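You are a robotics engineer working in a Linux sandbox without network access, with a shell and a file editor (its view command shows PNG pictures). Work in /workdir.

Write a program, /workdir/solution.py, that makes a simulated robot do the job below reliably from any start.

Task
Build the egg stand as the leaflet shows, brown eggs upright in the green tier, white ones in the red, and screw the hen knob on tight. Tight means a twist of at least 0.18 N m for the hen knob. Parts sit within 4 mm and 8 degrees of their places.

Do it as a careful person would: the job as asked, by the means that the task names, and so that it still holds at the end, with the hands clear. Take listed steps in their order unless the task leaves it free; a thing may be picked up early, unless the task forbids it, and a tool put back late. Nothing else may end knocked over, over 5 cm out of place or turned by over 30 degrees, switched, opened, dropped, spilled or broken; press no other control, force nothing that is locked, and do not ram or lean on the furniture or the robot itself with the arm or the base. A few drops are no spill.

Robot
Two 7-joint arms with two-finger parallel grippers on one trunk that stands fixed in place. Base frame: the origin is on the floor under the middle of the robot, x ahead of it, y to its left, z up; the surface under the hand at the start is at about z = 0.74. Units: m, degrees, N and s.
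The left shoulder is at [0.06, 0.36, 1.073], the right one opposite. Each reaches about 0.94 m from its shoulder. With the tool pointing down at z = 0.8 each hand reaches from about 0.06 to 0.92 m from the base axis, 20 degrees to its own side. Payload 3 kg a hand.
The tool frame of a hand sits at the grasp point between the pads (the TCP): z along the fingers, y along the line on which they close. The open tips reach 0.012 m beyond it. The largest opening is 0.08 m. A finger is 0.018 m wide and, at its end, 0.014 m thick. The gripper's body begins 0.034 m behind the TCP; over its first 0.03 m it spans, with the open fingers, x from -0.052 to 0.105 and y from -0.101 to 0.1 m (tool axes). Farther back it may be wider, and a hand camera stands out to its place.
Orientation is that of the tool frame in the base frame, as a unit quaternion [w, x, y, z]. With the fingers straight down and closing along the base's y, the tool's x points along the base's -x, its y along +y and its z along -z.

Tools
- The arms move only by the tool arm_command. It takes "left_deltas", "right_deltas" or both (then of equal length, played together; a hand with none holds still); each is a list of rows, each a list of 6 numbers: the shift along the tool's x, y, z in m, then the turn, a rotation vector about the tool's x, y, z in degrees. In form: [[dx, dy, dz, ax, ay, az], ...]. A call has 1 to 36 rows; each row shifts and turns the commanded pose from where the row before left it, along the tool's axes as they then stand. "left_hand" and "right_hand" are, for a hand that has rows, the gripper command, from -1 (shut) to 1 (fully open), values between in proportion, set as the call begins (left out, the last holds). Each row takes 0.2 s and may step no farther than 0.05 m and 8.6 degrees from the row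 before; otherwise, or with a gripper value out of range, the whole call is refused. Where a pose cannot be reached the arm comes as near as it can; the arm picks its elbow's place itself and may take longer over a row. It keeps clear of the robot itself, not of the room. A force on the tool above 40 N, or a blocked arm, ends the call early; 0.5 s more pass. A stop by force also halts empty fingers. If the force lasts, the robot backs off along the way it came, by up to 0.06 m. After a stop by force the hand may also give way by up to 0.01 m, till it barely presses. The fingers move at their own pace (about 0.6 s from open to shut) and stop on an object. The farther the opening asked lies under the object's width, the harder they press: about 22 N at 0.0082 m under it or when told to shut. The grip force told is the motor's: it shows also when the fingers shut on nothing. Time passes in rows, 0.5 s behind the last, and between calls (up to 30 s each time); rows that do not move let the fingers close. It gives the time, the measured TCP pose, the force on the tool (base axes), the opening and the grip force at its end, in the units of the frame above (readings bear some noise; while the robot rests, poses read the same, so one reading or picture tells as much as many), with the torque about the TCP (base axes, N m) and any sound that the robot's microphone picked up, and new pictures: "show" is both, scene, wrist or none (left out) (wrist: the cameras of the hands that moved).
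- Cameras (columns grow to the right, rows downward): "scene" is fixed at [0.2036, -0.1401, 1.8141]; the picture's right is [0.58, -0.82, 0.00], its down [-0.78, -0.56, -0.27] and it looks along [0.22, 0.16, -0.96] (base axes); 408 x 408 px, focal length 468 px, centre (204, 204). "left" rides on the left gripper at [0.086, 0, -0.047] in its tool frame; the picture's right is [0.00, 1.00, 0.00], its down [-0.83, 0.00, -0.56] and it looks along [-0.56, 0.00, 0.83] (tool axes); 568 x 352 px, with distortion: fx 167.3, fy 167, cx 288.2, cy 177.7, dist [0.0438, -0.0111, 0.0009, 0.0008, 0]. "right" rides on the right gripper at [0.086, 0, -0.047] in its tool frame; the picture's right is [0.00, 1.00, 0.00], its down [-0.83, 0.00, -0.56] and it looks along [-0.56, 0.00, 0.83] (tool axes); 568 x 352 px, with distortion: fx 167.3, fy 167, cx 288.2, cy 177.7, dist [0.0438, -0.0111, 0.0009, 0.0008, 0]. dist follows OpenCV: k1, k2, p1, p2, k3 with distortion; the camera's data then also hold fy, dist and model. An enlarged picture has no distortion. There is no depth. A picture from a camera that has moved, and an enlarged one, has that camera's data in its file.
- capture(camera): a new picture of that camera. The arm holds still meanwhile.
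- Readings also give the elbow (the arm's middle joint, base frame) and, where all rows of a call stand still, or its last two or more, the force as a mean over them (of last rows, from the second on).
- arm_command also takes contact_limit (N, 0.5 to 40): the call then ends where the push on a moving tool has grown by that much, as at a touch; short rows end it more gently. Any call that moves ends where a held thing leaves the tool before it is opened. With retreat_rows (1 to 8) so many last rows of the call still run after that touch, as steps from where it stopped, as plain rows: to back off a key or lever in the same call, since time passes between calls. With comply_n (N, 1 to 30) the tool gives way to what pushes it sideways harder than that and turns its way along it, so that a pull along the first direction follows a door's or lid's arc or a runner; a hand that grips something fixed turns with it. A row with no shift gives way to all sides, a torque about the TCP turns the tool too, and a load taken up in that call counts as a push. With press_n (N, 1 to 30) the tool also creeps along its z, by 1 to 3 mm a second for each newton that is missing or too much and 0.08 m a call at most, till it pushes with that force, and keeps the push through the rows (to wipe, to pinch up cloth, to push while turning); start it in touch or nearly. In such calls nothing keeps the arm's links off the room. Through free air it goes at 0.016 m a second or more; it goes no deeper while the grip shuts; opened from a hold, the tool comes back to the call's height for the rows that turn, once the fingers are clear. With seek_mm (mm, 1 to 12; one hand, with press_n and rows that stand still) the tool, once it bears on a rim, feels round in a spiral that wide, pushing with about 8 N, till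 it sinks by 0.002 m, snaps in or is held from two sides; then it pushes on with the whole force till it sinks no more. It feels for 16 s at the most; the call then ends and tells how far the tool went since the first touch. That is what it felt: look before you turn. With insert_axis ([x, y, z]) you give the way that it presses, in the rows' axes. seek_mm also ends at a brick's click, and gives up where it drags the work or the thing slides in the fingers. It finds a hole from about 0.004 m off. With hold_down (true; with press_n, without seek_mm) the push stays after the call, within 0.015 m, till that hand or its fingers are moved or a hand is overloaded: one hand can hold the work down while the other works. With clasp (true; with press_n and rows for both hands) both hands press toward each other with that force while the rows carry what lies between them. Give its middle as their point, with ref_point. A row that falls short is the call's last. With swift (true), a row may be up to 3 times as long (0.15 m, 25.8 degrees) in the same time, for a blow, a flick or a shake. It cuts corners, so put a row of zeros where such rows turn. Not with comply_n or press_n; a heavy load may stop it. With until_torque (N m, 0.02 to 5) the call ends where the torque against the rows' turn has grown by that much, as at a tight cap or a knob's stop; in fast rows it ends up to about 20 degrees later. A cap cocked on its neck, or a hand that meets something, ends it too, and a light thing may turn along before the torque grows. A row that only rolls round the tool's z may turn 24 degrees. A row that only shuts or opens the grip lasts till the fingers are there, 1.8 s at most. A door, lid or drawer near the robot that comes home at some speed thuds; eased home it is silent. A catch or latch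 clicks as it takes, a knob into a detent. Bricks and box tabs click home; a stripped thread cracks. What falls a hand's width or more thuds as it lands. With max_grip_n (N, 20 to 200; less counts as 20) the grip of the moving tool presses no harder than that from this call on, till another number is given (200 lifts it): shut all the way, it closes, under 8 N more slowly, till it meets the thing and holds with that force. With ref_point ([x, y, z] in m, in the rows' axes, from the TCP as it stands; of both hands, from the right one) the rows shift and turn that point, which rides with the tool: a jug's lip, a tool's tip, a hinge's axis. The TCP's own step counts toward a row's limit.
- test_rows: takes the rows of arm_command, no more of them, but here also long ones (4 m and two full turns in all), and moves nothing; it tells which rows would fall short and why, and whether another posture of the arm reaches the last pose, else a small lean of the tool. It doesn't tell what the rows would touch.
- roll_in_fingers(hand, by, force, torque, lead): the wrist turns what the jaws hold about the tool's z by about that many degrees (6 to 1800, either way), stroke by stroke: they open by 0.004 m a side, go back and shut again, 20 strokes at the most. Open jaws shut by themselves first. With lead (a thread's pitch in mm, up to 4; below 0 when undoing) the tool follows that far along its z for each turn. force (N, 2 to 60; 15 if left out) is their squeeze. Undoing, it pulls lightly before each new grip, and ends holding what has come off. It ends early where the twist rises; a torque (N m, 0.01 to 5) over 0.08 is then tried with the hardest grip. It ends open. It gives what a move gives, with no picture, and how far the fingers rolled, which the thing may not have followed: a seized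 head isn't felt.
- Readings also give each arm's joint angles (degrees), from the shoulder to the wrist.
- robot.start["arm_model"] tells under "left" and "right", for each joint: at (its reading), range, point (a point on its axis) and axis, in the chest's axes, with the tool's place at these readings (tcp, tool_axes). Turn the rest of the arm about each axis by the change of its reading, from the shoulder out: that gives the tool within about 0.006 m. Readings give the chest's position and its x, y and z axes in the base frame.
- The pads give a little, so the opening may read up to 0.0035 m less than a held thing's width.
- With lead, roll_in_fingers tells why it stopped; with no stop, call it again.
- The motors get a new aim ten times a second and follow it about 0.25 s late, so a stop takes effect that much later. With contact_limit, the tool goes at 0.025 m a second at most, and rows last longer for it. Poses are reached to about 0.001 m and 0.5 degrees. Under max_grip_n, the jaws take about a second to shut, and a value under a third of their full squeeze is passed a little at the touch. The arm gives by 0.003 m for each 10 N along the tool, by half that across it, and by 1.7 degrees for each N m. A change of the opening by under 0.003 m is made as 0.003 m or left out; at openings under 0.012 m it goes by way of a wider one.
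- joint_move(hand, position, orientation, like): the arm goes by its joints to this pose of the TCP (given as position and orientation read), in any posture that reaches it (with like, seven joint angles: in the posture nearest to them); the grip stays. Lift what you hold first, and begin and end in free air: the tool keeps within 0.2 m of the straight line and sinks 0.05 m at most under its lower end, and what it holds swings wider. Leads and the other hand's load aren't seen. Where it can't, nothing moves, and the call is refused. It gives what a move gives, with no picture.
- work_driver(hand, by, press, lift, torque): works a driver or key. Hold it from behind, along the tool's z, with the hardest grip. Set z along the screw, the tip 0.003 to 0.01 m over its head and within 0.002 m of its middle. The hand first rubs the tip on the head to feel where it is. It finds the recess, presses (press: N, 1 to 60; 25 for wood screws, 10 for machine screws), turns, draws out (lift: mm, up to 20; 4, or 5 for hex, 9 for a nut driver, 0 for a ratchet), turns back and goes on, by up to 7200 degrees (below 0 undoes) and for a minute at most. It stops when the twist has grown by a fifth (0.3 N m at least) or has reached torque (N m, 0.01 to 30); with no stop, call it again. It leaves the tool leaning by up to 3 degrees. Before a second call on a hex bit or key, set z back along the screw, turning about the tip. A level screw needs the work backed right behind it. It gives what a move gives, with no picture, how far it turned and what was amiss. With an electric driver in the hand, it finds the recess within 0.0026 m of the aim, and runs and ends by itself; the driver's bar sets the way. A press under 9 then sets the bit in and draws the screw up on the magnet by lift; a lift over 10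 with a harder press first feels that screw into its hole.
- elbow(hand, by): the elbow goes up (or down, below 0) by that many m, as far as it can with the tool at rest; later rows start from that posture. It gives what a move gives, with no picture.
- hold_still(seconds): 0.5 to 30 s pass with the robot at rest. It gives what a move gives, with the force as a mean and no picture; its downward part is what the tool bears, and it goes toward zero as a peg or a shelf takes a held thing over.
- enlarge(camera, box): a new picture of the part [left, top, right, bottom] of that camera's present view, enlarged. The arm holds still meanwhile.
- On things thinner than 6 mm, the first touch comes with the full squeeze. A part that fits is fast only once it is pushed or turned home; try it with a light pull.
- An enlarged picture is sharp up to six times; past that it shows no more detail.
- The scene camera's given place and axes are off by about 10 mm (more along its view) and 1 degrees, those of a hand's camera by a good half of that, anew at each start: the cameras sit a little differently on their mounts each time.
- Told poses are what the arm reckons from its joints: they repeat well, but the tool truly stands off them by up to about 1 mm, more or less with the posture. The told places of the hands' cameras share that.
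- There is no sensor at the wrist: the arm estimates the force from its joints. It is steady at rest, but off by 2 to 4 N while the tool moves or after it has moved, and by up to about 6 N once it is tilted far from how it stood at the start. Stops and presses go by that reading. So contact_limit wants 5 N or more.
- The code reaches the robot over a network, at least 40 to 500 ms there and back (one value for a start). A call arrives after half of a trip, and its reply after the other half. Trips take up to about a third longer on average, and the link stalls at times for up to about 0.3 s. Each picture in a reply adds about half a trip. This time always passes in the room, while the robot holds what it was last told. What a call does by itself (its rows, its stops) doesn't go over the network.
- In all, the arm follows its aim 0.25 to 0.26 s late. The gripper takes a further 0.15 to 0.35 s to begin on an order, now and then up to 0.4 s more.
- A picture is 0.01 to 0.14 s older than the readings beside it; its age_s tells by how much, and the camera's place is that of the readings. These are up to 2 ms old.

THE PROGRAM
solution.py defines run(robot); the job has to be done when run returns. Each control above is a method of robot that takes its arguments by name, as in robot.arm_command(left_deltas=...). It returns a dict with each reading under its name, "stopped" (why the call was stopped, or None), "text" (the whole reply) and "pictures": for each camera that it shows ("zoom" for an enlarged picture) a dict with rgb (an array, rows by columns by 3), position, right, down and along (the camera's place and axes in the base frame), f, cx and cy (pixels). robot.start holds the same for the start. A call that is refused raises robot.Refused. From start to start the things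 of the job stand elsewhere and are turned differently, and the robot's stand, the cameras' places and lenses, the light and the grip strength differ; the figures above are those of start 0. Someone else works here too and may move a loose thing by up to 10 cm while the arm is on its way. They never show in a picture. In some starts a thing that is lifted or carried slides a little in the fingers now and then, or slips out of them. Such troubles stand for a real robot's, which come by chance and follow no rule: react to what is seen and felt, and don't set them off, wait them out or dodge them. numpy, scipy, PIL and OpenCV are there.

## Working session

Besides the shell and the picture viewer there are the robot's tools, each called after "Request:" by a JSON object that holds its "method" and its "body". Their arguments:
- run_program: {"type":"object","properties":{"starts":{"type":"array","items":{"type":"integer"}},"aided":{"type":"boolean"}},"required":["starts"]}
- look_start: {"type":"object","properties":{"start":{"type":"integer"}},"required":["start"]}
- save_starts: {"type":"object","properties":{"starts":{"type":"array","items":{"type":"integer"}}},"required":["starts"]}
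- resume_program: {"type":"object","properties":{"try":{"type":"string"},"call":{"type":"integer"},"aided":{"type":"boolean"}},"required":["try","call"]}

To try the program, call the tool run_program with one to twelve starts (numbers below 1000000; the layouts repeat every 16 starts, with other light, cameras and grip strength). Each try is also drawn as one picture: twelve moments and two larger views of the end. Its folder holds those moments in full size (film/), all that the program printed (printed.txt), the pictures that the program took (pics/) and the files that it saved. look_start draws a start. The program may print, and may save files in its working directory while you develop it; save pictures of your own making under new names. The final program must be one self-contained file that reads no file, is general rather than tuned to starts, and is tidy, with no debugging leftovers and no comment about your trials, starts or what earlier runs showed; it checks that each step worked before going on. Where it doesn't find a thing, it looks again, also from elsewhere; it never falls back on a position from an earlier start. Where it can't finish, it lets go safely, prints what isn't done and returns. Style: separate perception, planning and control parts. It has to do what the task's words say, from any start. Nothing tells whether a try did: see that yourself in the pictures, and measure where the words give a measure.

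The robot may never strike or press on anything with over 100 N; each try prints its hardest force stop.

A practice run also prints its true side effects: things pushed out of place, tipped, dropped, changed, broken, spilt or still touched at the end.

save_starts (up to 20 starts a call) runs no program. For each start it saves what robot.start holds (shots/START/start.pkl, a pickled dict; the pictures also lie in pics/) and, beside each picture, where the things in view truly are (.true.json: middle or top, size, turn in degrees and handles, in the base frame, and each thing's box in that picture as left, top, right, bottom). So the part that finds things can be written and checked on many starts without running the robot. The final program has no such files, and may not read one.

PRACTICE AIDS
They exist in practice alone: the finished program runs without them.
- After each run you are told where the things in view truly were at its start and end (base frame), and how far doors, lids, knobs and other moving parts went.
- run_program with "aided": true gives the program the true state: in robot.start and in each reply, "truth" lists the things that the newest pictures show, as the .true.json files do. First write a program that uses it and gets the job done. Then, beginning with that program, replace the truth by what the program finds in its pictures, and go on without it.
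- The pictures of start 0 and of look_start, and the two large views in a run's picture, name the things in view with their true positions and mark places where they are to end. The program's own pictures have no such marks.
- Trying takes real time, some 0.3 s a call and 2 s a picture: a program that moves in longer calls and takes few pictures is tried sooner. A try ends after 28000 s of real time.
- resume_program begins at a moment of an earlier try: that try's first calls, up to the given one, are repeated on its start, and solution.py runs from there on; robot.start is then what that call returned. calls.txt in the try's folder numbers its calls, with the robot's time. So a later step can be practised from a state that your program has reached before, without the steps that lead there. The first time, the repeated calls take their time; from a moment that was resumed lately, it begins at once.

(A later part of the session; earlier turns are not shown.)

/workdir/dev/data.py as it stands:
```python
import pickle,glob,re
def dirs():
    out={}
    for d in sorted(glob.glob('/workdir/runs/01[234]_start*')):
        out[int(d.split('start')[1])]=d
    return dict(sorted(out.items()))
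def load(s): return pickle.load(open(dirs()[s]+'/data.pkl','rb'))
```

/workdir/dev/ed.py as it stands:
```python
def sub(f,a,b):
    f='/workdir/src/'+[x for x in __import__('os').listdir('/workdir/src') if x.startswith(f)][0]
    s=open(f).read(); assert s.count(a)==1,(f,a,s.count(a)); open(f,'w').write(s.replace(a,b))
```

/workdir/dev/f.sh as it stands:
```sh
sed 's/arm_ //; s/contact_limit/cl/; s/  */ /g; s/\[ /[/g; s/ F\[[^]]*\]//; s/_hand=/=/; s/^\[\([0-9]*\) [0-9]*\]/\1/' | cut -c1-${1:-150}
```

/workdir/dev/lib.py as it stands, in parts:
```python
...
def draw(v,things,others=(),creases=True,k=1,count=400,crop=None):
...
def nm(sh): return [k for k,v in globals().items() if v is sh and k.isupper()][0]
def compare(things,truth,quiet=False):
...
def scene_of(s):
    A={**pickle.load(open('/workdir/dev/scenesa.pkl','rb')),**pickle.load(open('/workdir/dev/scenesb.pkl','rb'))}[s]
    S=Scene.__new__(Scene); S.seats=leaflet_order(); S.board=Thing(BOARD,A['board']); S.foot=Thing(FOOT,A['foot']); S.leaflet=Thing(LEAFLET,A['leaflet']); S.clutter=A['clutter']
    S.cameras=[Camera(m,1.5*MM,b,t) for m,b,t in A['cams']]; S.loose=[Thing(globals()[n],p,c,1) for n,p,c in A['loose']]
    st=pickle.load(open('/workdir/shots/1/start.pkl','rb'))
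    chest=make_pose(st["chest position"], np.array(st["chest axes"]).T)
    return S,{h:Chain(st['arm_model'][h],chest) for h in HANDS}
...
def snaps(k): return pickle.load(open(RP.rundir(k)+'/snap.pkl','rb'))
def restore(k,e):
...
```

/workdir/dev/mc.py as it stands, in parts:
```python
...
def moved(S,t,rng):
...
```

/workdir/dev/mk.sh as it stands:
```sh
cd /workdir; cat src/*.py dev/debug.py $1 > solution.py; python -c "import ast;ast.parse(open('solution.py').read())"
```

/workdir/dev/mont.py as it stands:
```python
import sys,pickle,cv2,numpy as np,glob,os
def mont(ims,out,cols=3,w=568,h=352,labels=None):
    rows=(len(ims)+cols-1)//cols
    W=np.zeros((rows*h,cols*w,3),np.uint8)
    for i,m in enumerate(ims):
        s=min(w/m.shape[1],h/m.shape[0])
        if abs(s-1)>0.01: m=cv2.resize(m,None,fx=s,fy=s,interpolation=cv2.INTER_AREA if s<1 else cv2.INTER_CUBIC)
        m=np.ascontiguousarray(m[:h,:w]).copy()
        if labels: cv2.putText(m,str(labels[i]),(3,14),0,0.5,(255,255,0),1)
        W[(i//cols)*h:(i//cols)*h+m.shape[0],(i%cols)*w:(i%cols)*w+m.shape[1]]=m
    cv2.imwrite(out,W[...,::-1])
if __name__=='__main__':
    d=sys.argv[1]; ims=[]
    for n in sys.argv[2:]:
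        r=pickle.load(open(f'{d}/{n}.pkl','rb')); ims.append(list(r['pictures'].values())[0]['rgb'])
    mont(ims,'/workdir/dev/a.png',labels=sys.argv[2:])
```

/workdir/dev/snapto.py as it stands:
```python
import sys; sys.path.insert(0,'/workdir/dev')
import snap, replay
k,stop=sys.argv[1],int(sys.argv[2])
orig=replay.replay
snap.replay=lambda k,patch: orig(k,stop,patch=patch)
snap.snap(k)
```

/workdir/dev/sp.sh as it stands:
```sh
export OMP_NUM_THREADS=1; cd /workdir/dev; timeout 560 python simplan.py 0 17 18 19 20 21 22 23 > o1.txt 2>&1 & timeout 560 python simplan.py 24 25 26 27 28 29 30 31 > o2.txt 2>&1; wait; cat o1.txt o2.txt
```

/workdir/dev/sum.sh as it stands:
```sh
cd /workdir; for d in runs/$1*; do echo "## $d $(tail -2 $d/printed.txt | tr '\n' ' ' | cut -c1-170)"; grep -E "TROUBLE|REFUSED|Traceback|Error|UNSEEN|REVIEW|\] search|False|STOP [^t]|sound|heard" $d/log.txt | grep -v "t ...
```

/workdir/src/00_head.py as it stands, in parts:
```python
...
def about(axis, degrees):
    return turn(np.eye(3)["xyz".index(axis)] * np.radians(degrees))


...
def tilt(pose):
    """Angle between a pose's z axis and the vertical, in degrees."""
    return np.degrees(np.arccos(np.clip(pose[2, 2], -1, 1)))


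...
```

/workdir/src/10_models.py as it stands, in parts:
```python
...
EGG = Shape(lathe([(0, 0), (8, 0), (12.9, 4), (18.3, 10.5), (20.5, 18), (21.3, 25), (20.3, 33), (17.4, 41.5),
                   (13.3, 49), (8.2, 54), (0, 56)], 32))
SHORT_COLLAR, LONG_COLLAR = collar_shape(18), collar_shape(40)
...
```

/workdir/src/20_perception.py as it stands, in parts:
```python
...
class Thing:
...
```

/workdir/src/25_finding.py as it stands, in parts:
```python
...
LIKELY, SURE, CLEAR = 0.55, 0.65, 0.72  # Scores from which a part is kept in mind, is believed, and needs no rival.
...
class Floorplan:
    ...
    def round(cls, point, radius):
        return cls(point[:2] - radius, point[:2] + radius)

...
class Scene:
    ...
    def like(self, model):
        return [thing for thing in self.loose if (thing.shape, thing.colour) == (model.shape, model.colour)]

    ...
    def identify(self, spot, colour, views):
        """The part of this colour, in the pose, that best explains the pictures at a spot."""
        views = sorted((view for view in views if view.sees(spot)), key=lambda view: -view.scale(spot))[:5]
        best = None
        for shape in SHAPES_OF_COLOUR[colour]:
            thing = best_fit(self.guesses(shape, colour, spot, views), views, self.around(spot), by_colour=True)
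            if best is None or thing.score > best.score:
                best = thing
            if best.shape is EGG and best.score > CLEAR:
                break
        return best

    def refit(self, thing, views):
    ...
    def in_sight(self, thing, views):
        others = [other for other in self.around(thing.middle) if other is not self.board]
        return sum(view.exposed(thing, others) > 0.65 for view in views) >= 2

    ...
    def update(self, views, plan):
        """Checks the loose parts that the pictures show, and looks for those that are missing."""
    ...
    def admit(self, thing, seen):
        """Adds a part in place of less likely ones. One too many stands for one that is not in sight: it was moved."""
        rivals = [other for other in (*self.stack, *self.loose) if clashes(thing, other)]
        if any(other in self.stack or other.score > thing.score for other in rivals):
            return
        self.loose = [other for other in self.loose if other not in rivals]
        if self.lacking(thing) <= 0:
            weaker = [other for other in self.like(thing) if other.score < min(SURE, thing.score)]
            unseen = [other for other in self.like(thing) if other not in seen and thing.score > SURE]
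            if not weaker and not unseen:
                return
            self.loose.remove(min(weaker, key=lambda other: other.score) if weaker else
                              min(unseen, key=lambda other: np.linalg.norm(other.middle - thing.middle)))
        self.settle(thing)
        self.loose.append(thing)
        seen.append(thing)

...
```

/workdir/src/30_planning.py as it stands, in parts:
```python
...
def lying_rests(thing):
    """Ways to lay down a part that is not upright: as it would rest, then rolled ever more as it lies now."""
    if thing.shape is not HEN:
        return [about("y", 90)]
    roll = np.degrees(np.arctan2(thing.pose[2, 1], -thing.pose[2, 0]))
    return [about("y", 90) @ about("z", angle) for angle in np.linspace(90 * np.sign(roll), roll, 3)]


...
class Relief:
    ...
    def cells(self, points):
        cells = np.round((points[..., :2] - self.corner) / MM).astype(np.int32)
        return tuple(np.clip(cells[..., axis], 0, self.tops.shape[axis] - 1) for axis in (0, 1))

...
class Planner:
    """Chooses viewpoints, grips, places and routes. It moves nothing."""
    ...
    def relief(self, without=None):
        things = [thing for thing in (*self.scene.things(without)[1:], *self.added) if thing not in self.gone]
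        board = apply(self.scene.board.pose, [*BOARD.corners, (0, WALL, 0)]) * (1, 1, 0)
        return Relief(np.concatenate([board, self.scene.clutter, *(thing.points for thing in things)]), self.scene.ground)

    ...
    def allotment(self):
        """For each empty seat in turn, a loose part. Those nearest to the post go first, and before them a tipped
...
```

```bash
cd /workdir && grep -hE "anew.*egg:. \[[^]]*\] t(8|9|10)[0-9]" runs/02*/log.txt | grep -v "tt0" | sed -E 's/.*anew\([0-9]+s\) //' | bash dev/f.sh 150 | head -24; (OMP_NUM_THREADS=1 python dev/snapto.py 024_start84 116 > /dev/null 2>&1); cat > dev/t32.py <<'E'
from lib import *
k='024_start84'; ims=[]
E=[e for e in snaps(k) if e['name']=='update']
for a,b in zip(E,E[1:]+[snaps(k)[-1]]):
    f=lambda e:[(t[1][:3,3].round(2).tolist(),round(t[3],2)) for t in e['loose'] if t[0]=='SHORT_COLLAR']
    if f(a)!=f(b):
        print(a['n'],f(b))
        for t in b['loose']:
            if t[0]=='SHORT_COLLAR' and t[1][0,3]<0.285:
                S,(V,plan),e=restore(k,a); ims+=[draw(v,[Thing(SHORT_COLLAR,t[1])],[],True,1,100) for v in V]
mont(ims[:4],'/workdir/dev/a.png',cols=2)
E
OMP_NUM_THREADS=1 python dev/t32.py
```

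```text
aside l c5.0 w56/72 L15>15 egg:b [692.7 -58.6 762.6] t87 -> [586.8 293.2 771.4] | egg:b [693 -59 763] t86.9 s0.79 ERR[0.7 0.4 2.6] tt86
to_seat l c4.2 w42/58 L52>34 egg:b [589.1 319.2 771.6] t86 -> [523.8 193.6 782.7] | egg:b [589 319 772] t86.3 s0.81 ERR[1.1 0.2 2.6] tt86
aside l c3.3 w42/58 L12>0 egg:w [675.2 430.8 770.7] t102 -> [625.6 488.8 771.1] | egg:w [675 431 771] t101.9 s0.75 ERR[0.2 -0.2 2.7] tt105
to_seat l c6.9 w42/58 L57>45 egg:w [646.7 461.3 770.7] t102 -> [631.2 235.4 846.2] | egg:w [647 461 771] t102.4 s0.71 ERR[0.7 0.3 2.7] tt105
aside l c3.8 w42/58 L6>20 egg:b [433.1 88.3 761.5] t104 -> [716.3 413.4 770.8] | egg:b [433 88 761] t104.4 s0.83 ERR[-0.9 -0.7 2.5] tt105
to_seat l c5.3 w42/58 L60>45 egg:b [703.9 443.6 770.5] t105 -> [660.2 303.8 781.9] | egg:b [704 444 770] t104.7 s0.84 ERR[-0.1 -0.4 2.5] tt105
aside l c4.1 w42/58 L57>40 egg:w [534.4 162.3 770.4] t97 -> [575.2 436. 749.6] | egg:w [534 162 770] t96.6 s0.86 ERR[-0.6 0.3 1.4] tt97
aside r c3.6 w42/58 L2>20 egg:b [808.7 -199.6 761.8] t108 -> [609.3 215.1 771.1] | egg:b [809 -200 762] t107.6 s0.77 ERR[-0.3 -0.6 2.8] tt105
to_seat l c5.1 w42/58 L57>45 egg:b [627.2 246.4 770.8] t102 -> [621.8 88. 782. ] | egg:b [627 246 771] t102.2 s0.79 ERR[-0.8 -0.6 2.8] tt105
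aside l c4.5 w56/72 L15>15 egg:b [691.6 -57.3 762. ] t87 -> [586.2 294.1 770.9] | egg:b [692 -57 762] t86.7 s0.79 ERR[-0.4 1.7 2. ] tt86
to_seat l c4.2 w42/58 L53>34 egg:b [586.5 319.8 771. ] t87 -> [525.1 192.9 782.2] | egg:b [587 320 771] t87.1 s0.86 ERR[-0.5 0.8 2. ] tt86
aside r c3.8 w42/58 L7>20 egg:b [808.2 -199.6 761.9] t103 -> [468.7 205.9 771.2] | egg:b [808 -200 762] t103.4 s0.75 ERR[-0.8 -0.6 2.9] tt105
None | egg:b [505 210 771] t104.2 s0.82 ERR[0.3 0.1 2.9] tt105
aside l c3.1 w42/58 L14>0 egg:b [505.5 210.2 770.9] t104 -> [626.1 308.1 771.2] | egg:b [505 210 771] t103.8 s0.83 ERR[0.5 0.2 2.9] tt105
None | egg:b [640 276 771] t103.1 s0.74 ERR[0.9 0.2 2.9] tt105
aside l c6.5 w42/58 L58>45 egg:b [640.1 275.9 770.9] t103 -> [639.6 429.4 750. ] | egg:b [640 276 771] t102.6 s0.74 ERR[1.1 -0.1 2.9] tt105
39 [([0.63, -0.0, 0.77], np.float64(0.61))]
43 [([0.62, -0.09, 0.76], np.float64(0.56))]
63 [([0.62, -0.09, 0.76], np.float64(0.56)), ([0.33, 0.22, 0.75], np.float64(0.8))]
67 [([0.33, 0.22, 0.75], np.float64(0.8)), ([0.59, -0.25, 0.75], np.float64(0.56))]
71 [([0.33, 0.22, 0.75], np.float64(0.8))]
114 [([0.33, 0.22, 0.75], np.float64(0.8)), ([0.31, 0.3, 0.75], np.float64(0.68))]Traceback (most recent call last):
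  File "/workdir/dev/t32.py", line 11, in <module>
    mont(ims[:4],'/workdir/dev/a.png',cols=2)
    ~~~~^^^^^^^^^^^^^^^^^^^^^^^^^^^^^^^^^^^^^
  File "/workdir/dev/mont.py", line 11, in mont
    cv2.imwrite(out,W[...,::-1])
    ~~~~~~~~~~~^^^^^^^^^^^^^^^^^
cv2.error: OpenCV(4.12.0) /io/opencv/modules/imgcodecs/src/loadsave.cpp:1146: error: (-215:Assertion failed) !_img.empty() in function 'imwrite'
```

View /workdir/dev/a.png

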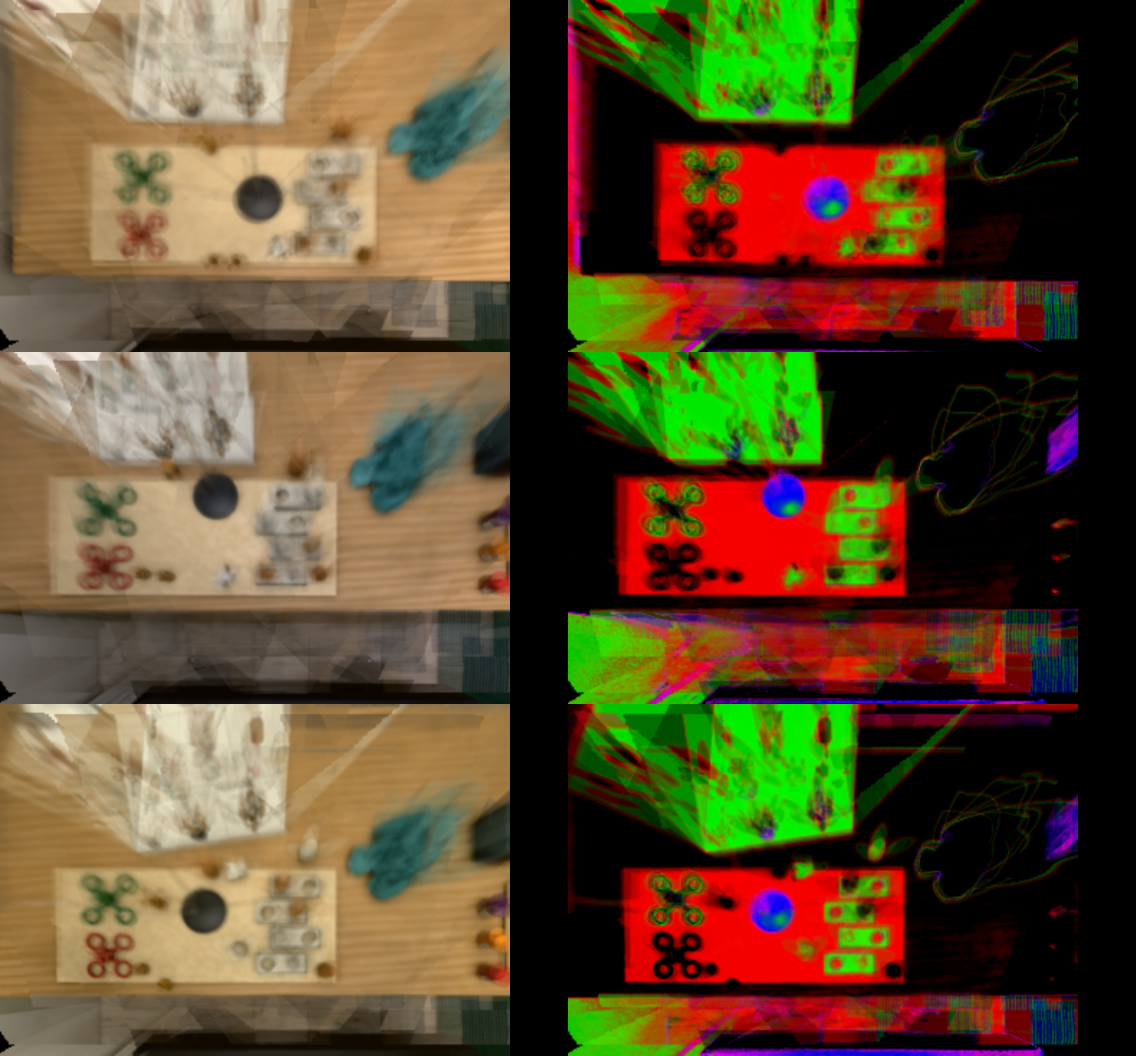

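```bash
cd /workdir && export OMP_NUM_THREADS=1; python dev/snapto.py 024_start84 540 > /dev/null 2>&1; python dev/t32.py 2>&1 | tail -5
```

```text
67 [([0.33, 0.22, 0.75], np.float64(0.8)), ([0.59, -0.25, 0.75], np.float64(0.56))]
71 [([0.33, 0.22, 0.75], np.float64(0.8))]
114 [([0.33, 0.22, 0.75], np.float64(0.8)), ([0.31, 0.3, 0.75], np.float64(0.68))]
163 [([0.31, 0.3, 0.75], np.float64(0.68)), ([0.28, -0.05, 0.75], np.float64(0.73))]
192 [([0.28, -0.05, 0.75], np.float64(0.73))]
```

View /workdir/dev/a.png

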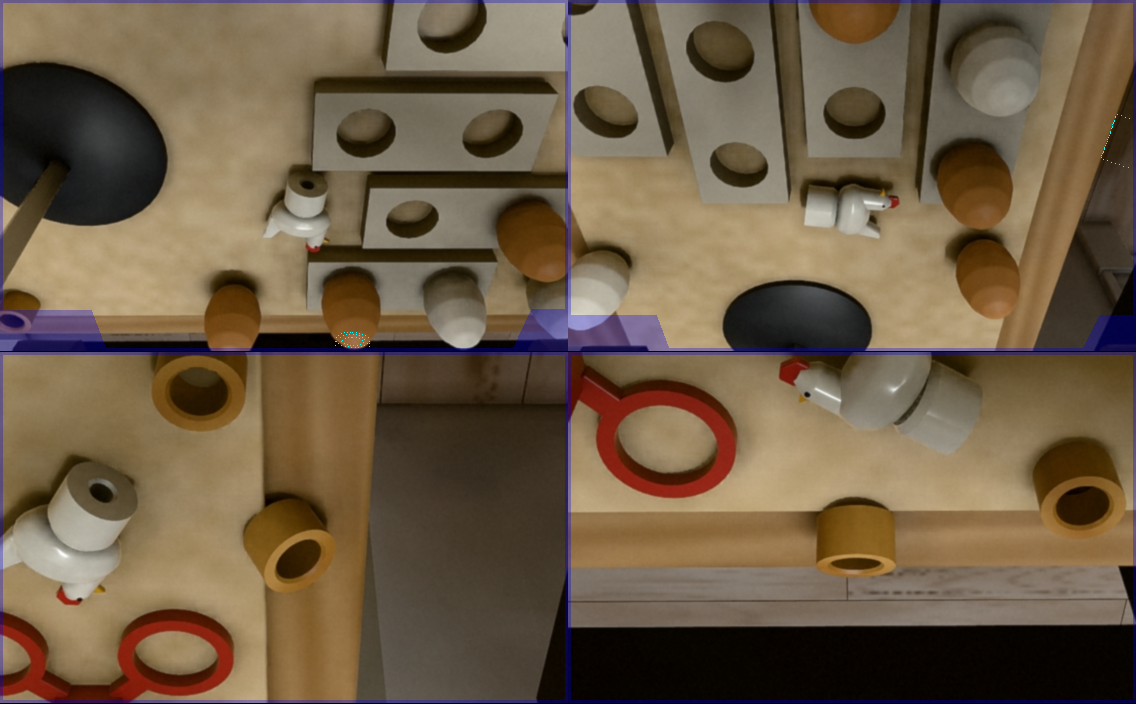

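```bash
cd /workdir && cat > dev/e1.py <<'E'
from ed import sub
sub('25','''            if best.shape is EGG and best.score > CLEAR:
                break
        return best
''','''            if best.shape is EGG and best.score > CLEAR:
                break
        return best if self.in_sight(best, views) else replace(best, score=min(best.score, (LIKELY + SURE) / 2))
''')
sub('25','''        """The part of this colour, in the pose, that best explains the pictures at a spot."""''',
'''        """The part of this colour, in the pose, that best explains the pictures at a spot. Half seen, it is not sure."""''')
sub('25','''One too many stands for one that is not in sight: it was moved."""''','''One too many stands for a near one out of sight: it was moved."""''')
sub('25','''            unseen = [other for other in self.like(thing) if other not in seen and thing.score > SURE]
''','''            unseen = [other for other in self.like(thing) if other not in seen and thing.score > SURE
                      and np.linalg.norm(other.middle - thing.middle) < 0.13]
''')
sub('30','''        return [about("y", 90)]
''','''        return [about("y", np.clip(tilt(thing.pose), 87, 105) if thing.shape is EGG else 90)]
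''')
E
cd dev && python e1.py && cd .. && cat > dev/t33.py <<'E'
from lib import *
"""Reruns the first search of recorded runs with the present code."""
for k in sys.argv[1:]:
    A=snaps(k); stop=next(e['n'] for e in A if e['name']=='decide')
    E=[e for e in A if e['name']=='update' and e['n']<=stop]
    S0=None; t0=time.time(); out=[]
    for e in E:
        S,(V,plan),e=restore(k,e)
        if S0: S.loose=S0.loose
        S.update(V,plan); S0=S; out.append(S.missing)
        if not S.missing: break
    T=[]
    for e in E:
        for t in e['truth']:
            if 'centre' in t and not any(t['name']==u['name'] and np.linalg.norm(np.array(t['centre'])-u['centre'])<0.005 for u in T): T.append(t)
    print(k,len(E),out,f'{time.time()-t0:.0f}s',[x for x in compare(S.loose,T,True) if 'foot' not in x],[(nm(t.shape),round(t.score,2)) for t in S.loose if t.score<0.66],flush=True)
E
export OMP_NUM_THREADS=1; python dev/t33.py 024_start84 020_start55 018_start50 > dev/o1.txt 2>&1 & python dev/t33.py 020_start52 020_start61 020_start56 > dev/o2.txt 2>&1; wait; cat dev/o1.txt dev/o2.txt | cut -c1-400; bash dev/sp.sh | cut -c1-200 | grep -E "^(1|4|5|7) |STUCK|NOROUTE|NOVIEW|Error"
```

```text
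024_start84 15 [np.int64(11), np.int64(11), np.int64(10), np.int64(6), np.int64(4), np.int64(3), np.int64(3), np.int64(3), np.int64(1), np.int64(1), np.int64(1), np.int64(1), np.int64(1), np.int64(1), np.int64(0)] 118s [] []
020_start55 7 [np.int64(10), np.int64(9), np.int64(8), np.int64(4), np.int64(4), np.int64(3), np.int64(1)] 66s ['FALSE SHORT_COLLAR brown 0.55 [ 0.51 -0.19  0.76] near breakfast egg 94', 'MISS short collar [0.587, 0.296, 0.758] t0'] [('SHORT_COLLAR', np.float64(0.55))]
018_start50 10 [np.int64(13), np.int64(11), np.int64(10), np.int64(10), np.int64(7), np.int64(7), np.int64(5), np.int64(3), np.int64(1), np.int64(0)] 68s [] []
020_start52 8 [np.int64(11), np.int64(11), np.int64(10), np.int64(6), np.int64(3), np.int64(2), np.int64(2), np.int64(0)] 62s ['EGG:b 0.84 d3.4 t3/0'] []
020_start61 17 [np.int64(9), np.int64(9), np.int64(7), np.int64(5), np.int64(4), np.int64(3), np.int64(1), np.int64(1), np.int64(1), np.int64(1), np.int64(1), np.int64(1), np.int64(1), np.int64(1), np.int64(1), np.int64(1), np.int64(0)] 110s [] []
020_start56 8 [np.int64(9), np.int64(7), np.int64(4), np.int64(3), np.int64(3), np.int64(1), np.int64(1), np.int64(0)] 70s ['EGG:w 0.79 d3.3 t2/0', 'EGG:b 0.78 d3.1 t2/0'] [('SHORT_COLLAR', np.float64(0.66))]
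1 11s 16 [13]as:hen kno t91>90 r 3.2 w26/42 L4>0 | [13]as:hen kno t90>0 l 3.8 w40/56 L33>57
4 28s 19 [0]sh:hen kno t87>87 r 1.9 w0/0 L0>0 | lower s r 3.1 w29/45 L3>24 | [4]as:brown e t85>87 l 4.5 w56/72 L16>15 | brown e l 4.2 w42/58 L53>34 | [6]as:long co t90>90 l 4.2 w29/45 L0>0 | long co l
5 16s 18 [4]as:brown e t104>104 r 4.2 w42/58 L6>6 | [4]as:brown e t104>0 l 4.9 w42/58 L59>45 | [13]as:hen kno t92>90 r 3.2 w26/42 L2>0 | [13]as:hen kno t90>0 l 3.8 w40/56 L33>57
7 30s 17 [0]as:long co t59>90 r 5.6 w29/45 L34>15 | long co l 3.8 w29/45 L45>45 | [13]as:hen kno t90>90 r 6.5 w58/74 L11>15 | [13]as:hen kno t90>0 l 4.1 w40/56 L33>57
```

```bash
cd /workdir && cat dev/top.py; cat > dev/t34.py <<'E'
from lib import *
def stuck(f):
    d=pickle.load(open(f,'rb')); S,ch=scene_of(d['s']); th=lambda t:t and Thing(globals()[t[0]],t[1],t[2],t[3])
    S.loose=[th(t) for t in d['loose']]
    for s,t in zip(S.seats,d['seats']): s.thing=th(t)
    P=Planner(S,ch); seat=S.seats[d['seat']]; return S,P,seat,P.allotment()[seat]
if __name__=='__main__':
  ims=[]
  for f in sorted(glob.glob('/workdir/dev/stuck/*.pkl')):
    S,P,seat,t=stuck(f); R=P.relief(); H=np.maximum(R.tops,R.floor); H=cv2.dilate(H,np.ones((3,3)))
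    im=cv2.applyColorMap(((H-0.735)/0.18*255).clip(0,255).astype('u1'),cv2.COLORMAP_JET)[...,::-1].copy()
    i,j=R.cells(t.middle); cv2.circle(im,(int(j),int(i)),3,(255,255,255),-1)
    im=np.pad(im,((200,200),(200,200),(0,0)))[i:i+400,j:j+400][::-1,::-1]; ims.append(im.copy()); print(f[-10:],t.middle,S.foot.middle)
  mont(ims,'/workdir/dev/a.png',cols=3)
E
OMP_NUM_THREADS=1 python dev/t34.py
```

```text
import sys; sys.path.insert(0,'/workdir/dev')
from lib import *
def top(S,extra=(),centre=None,size=0.5,px=900):
    c=S.board.pose[:3,3] if centre is None else centre
    im=np.full((px,px,3),200,'u1'); f=lambda p:np.column_stack([px/2-(p[:,1]-c[1])/size*px,px/2-(p[:,0]-c[0])/size*px]).astype(int)
    cols={'brown':(150,90,40),'white':(255,255,255),'green':(0,140,0),'red':(200,0,0),'dark':(50,50,50),'':(120,120,160)}
    for t in S.things():
        P=t.points
        if t.shape is LEAFLET: P=P[P[:,2]<0.80]
        for x,y in f(P[np.argsort(P[:,2])]): cv2.circle(im,(x,y),2,cols[t.colour] if t.shape is not BOARD else (225,220,190),-1)
    for P in extra:
        for x,y in f(P): cv2.circle(im,(x,y),1,(0,0,255),-1)
    cv2.imwrite('/workdir/dev/a.png',im[...,::-1])
/18_17.pkl [0.6  0.11 0.78] [0.56 0.19 0.83]
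/23_21.pkl [0.69 0.11 0.78] [0.63 0.18 0.83]
k/27_9.pkl [ 0.81 -0.11  0.77] [0.73 0.26 0.83]
/31_21.pkl [0.54 0.19 0.76] [0.54 0.29 0.83]
/37_24.pkl [0.5  0.01 0.76] [0.59 0.03 0.83]
/47_19.pkl [0.58 0.2  0.76] [0.54 0.29 0.83]
```

View /workdir/dev/a.png

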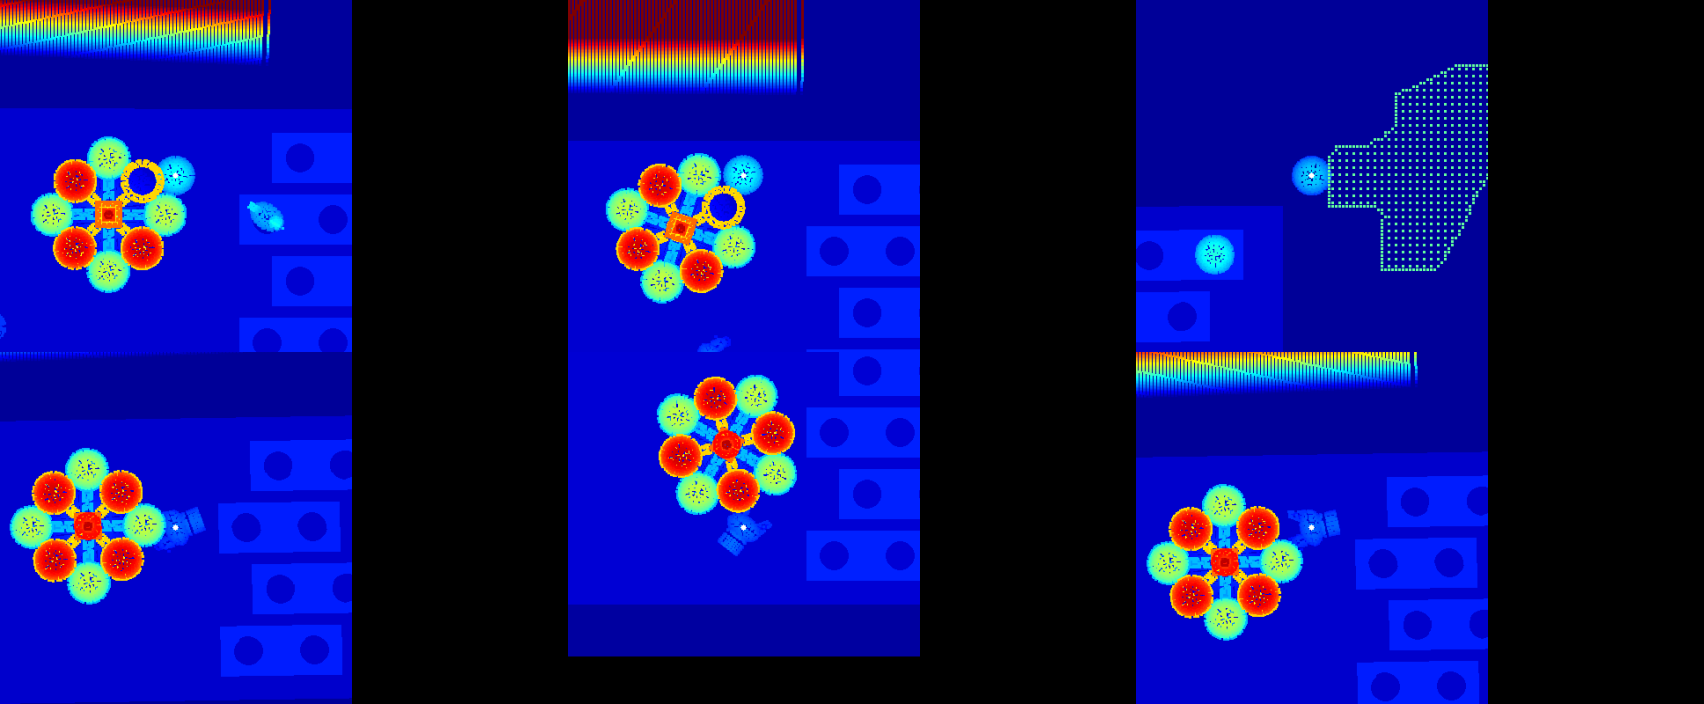

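```bash
cd /workdir && bash dev/mk.sh && sed -i 's/grep -v "torque grew"/grep -vE "torque grew|stroke False|\\] search"/' dev/sum.sh
```

```text
(no output)
```

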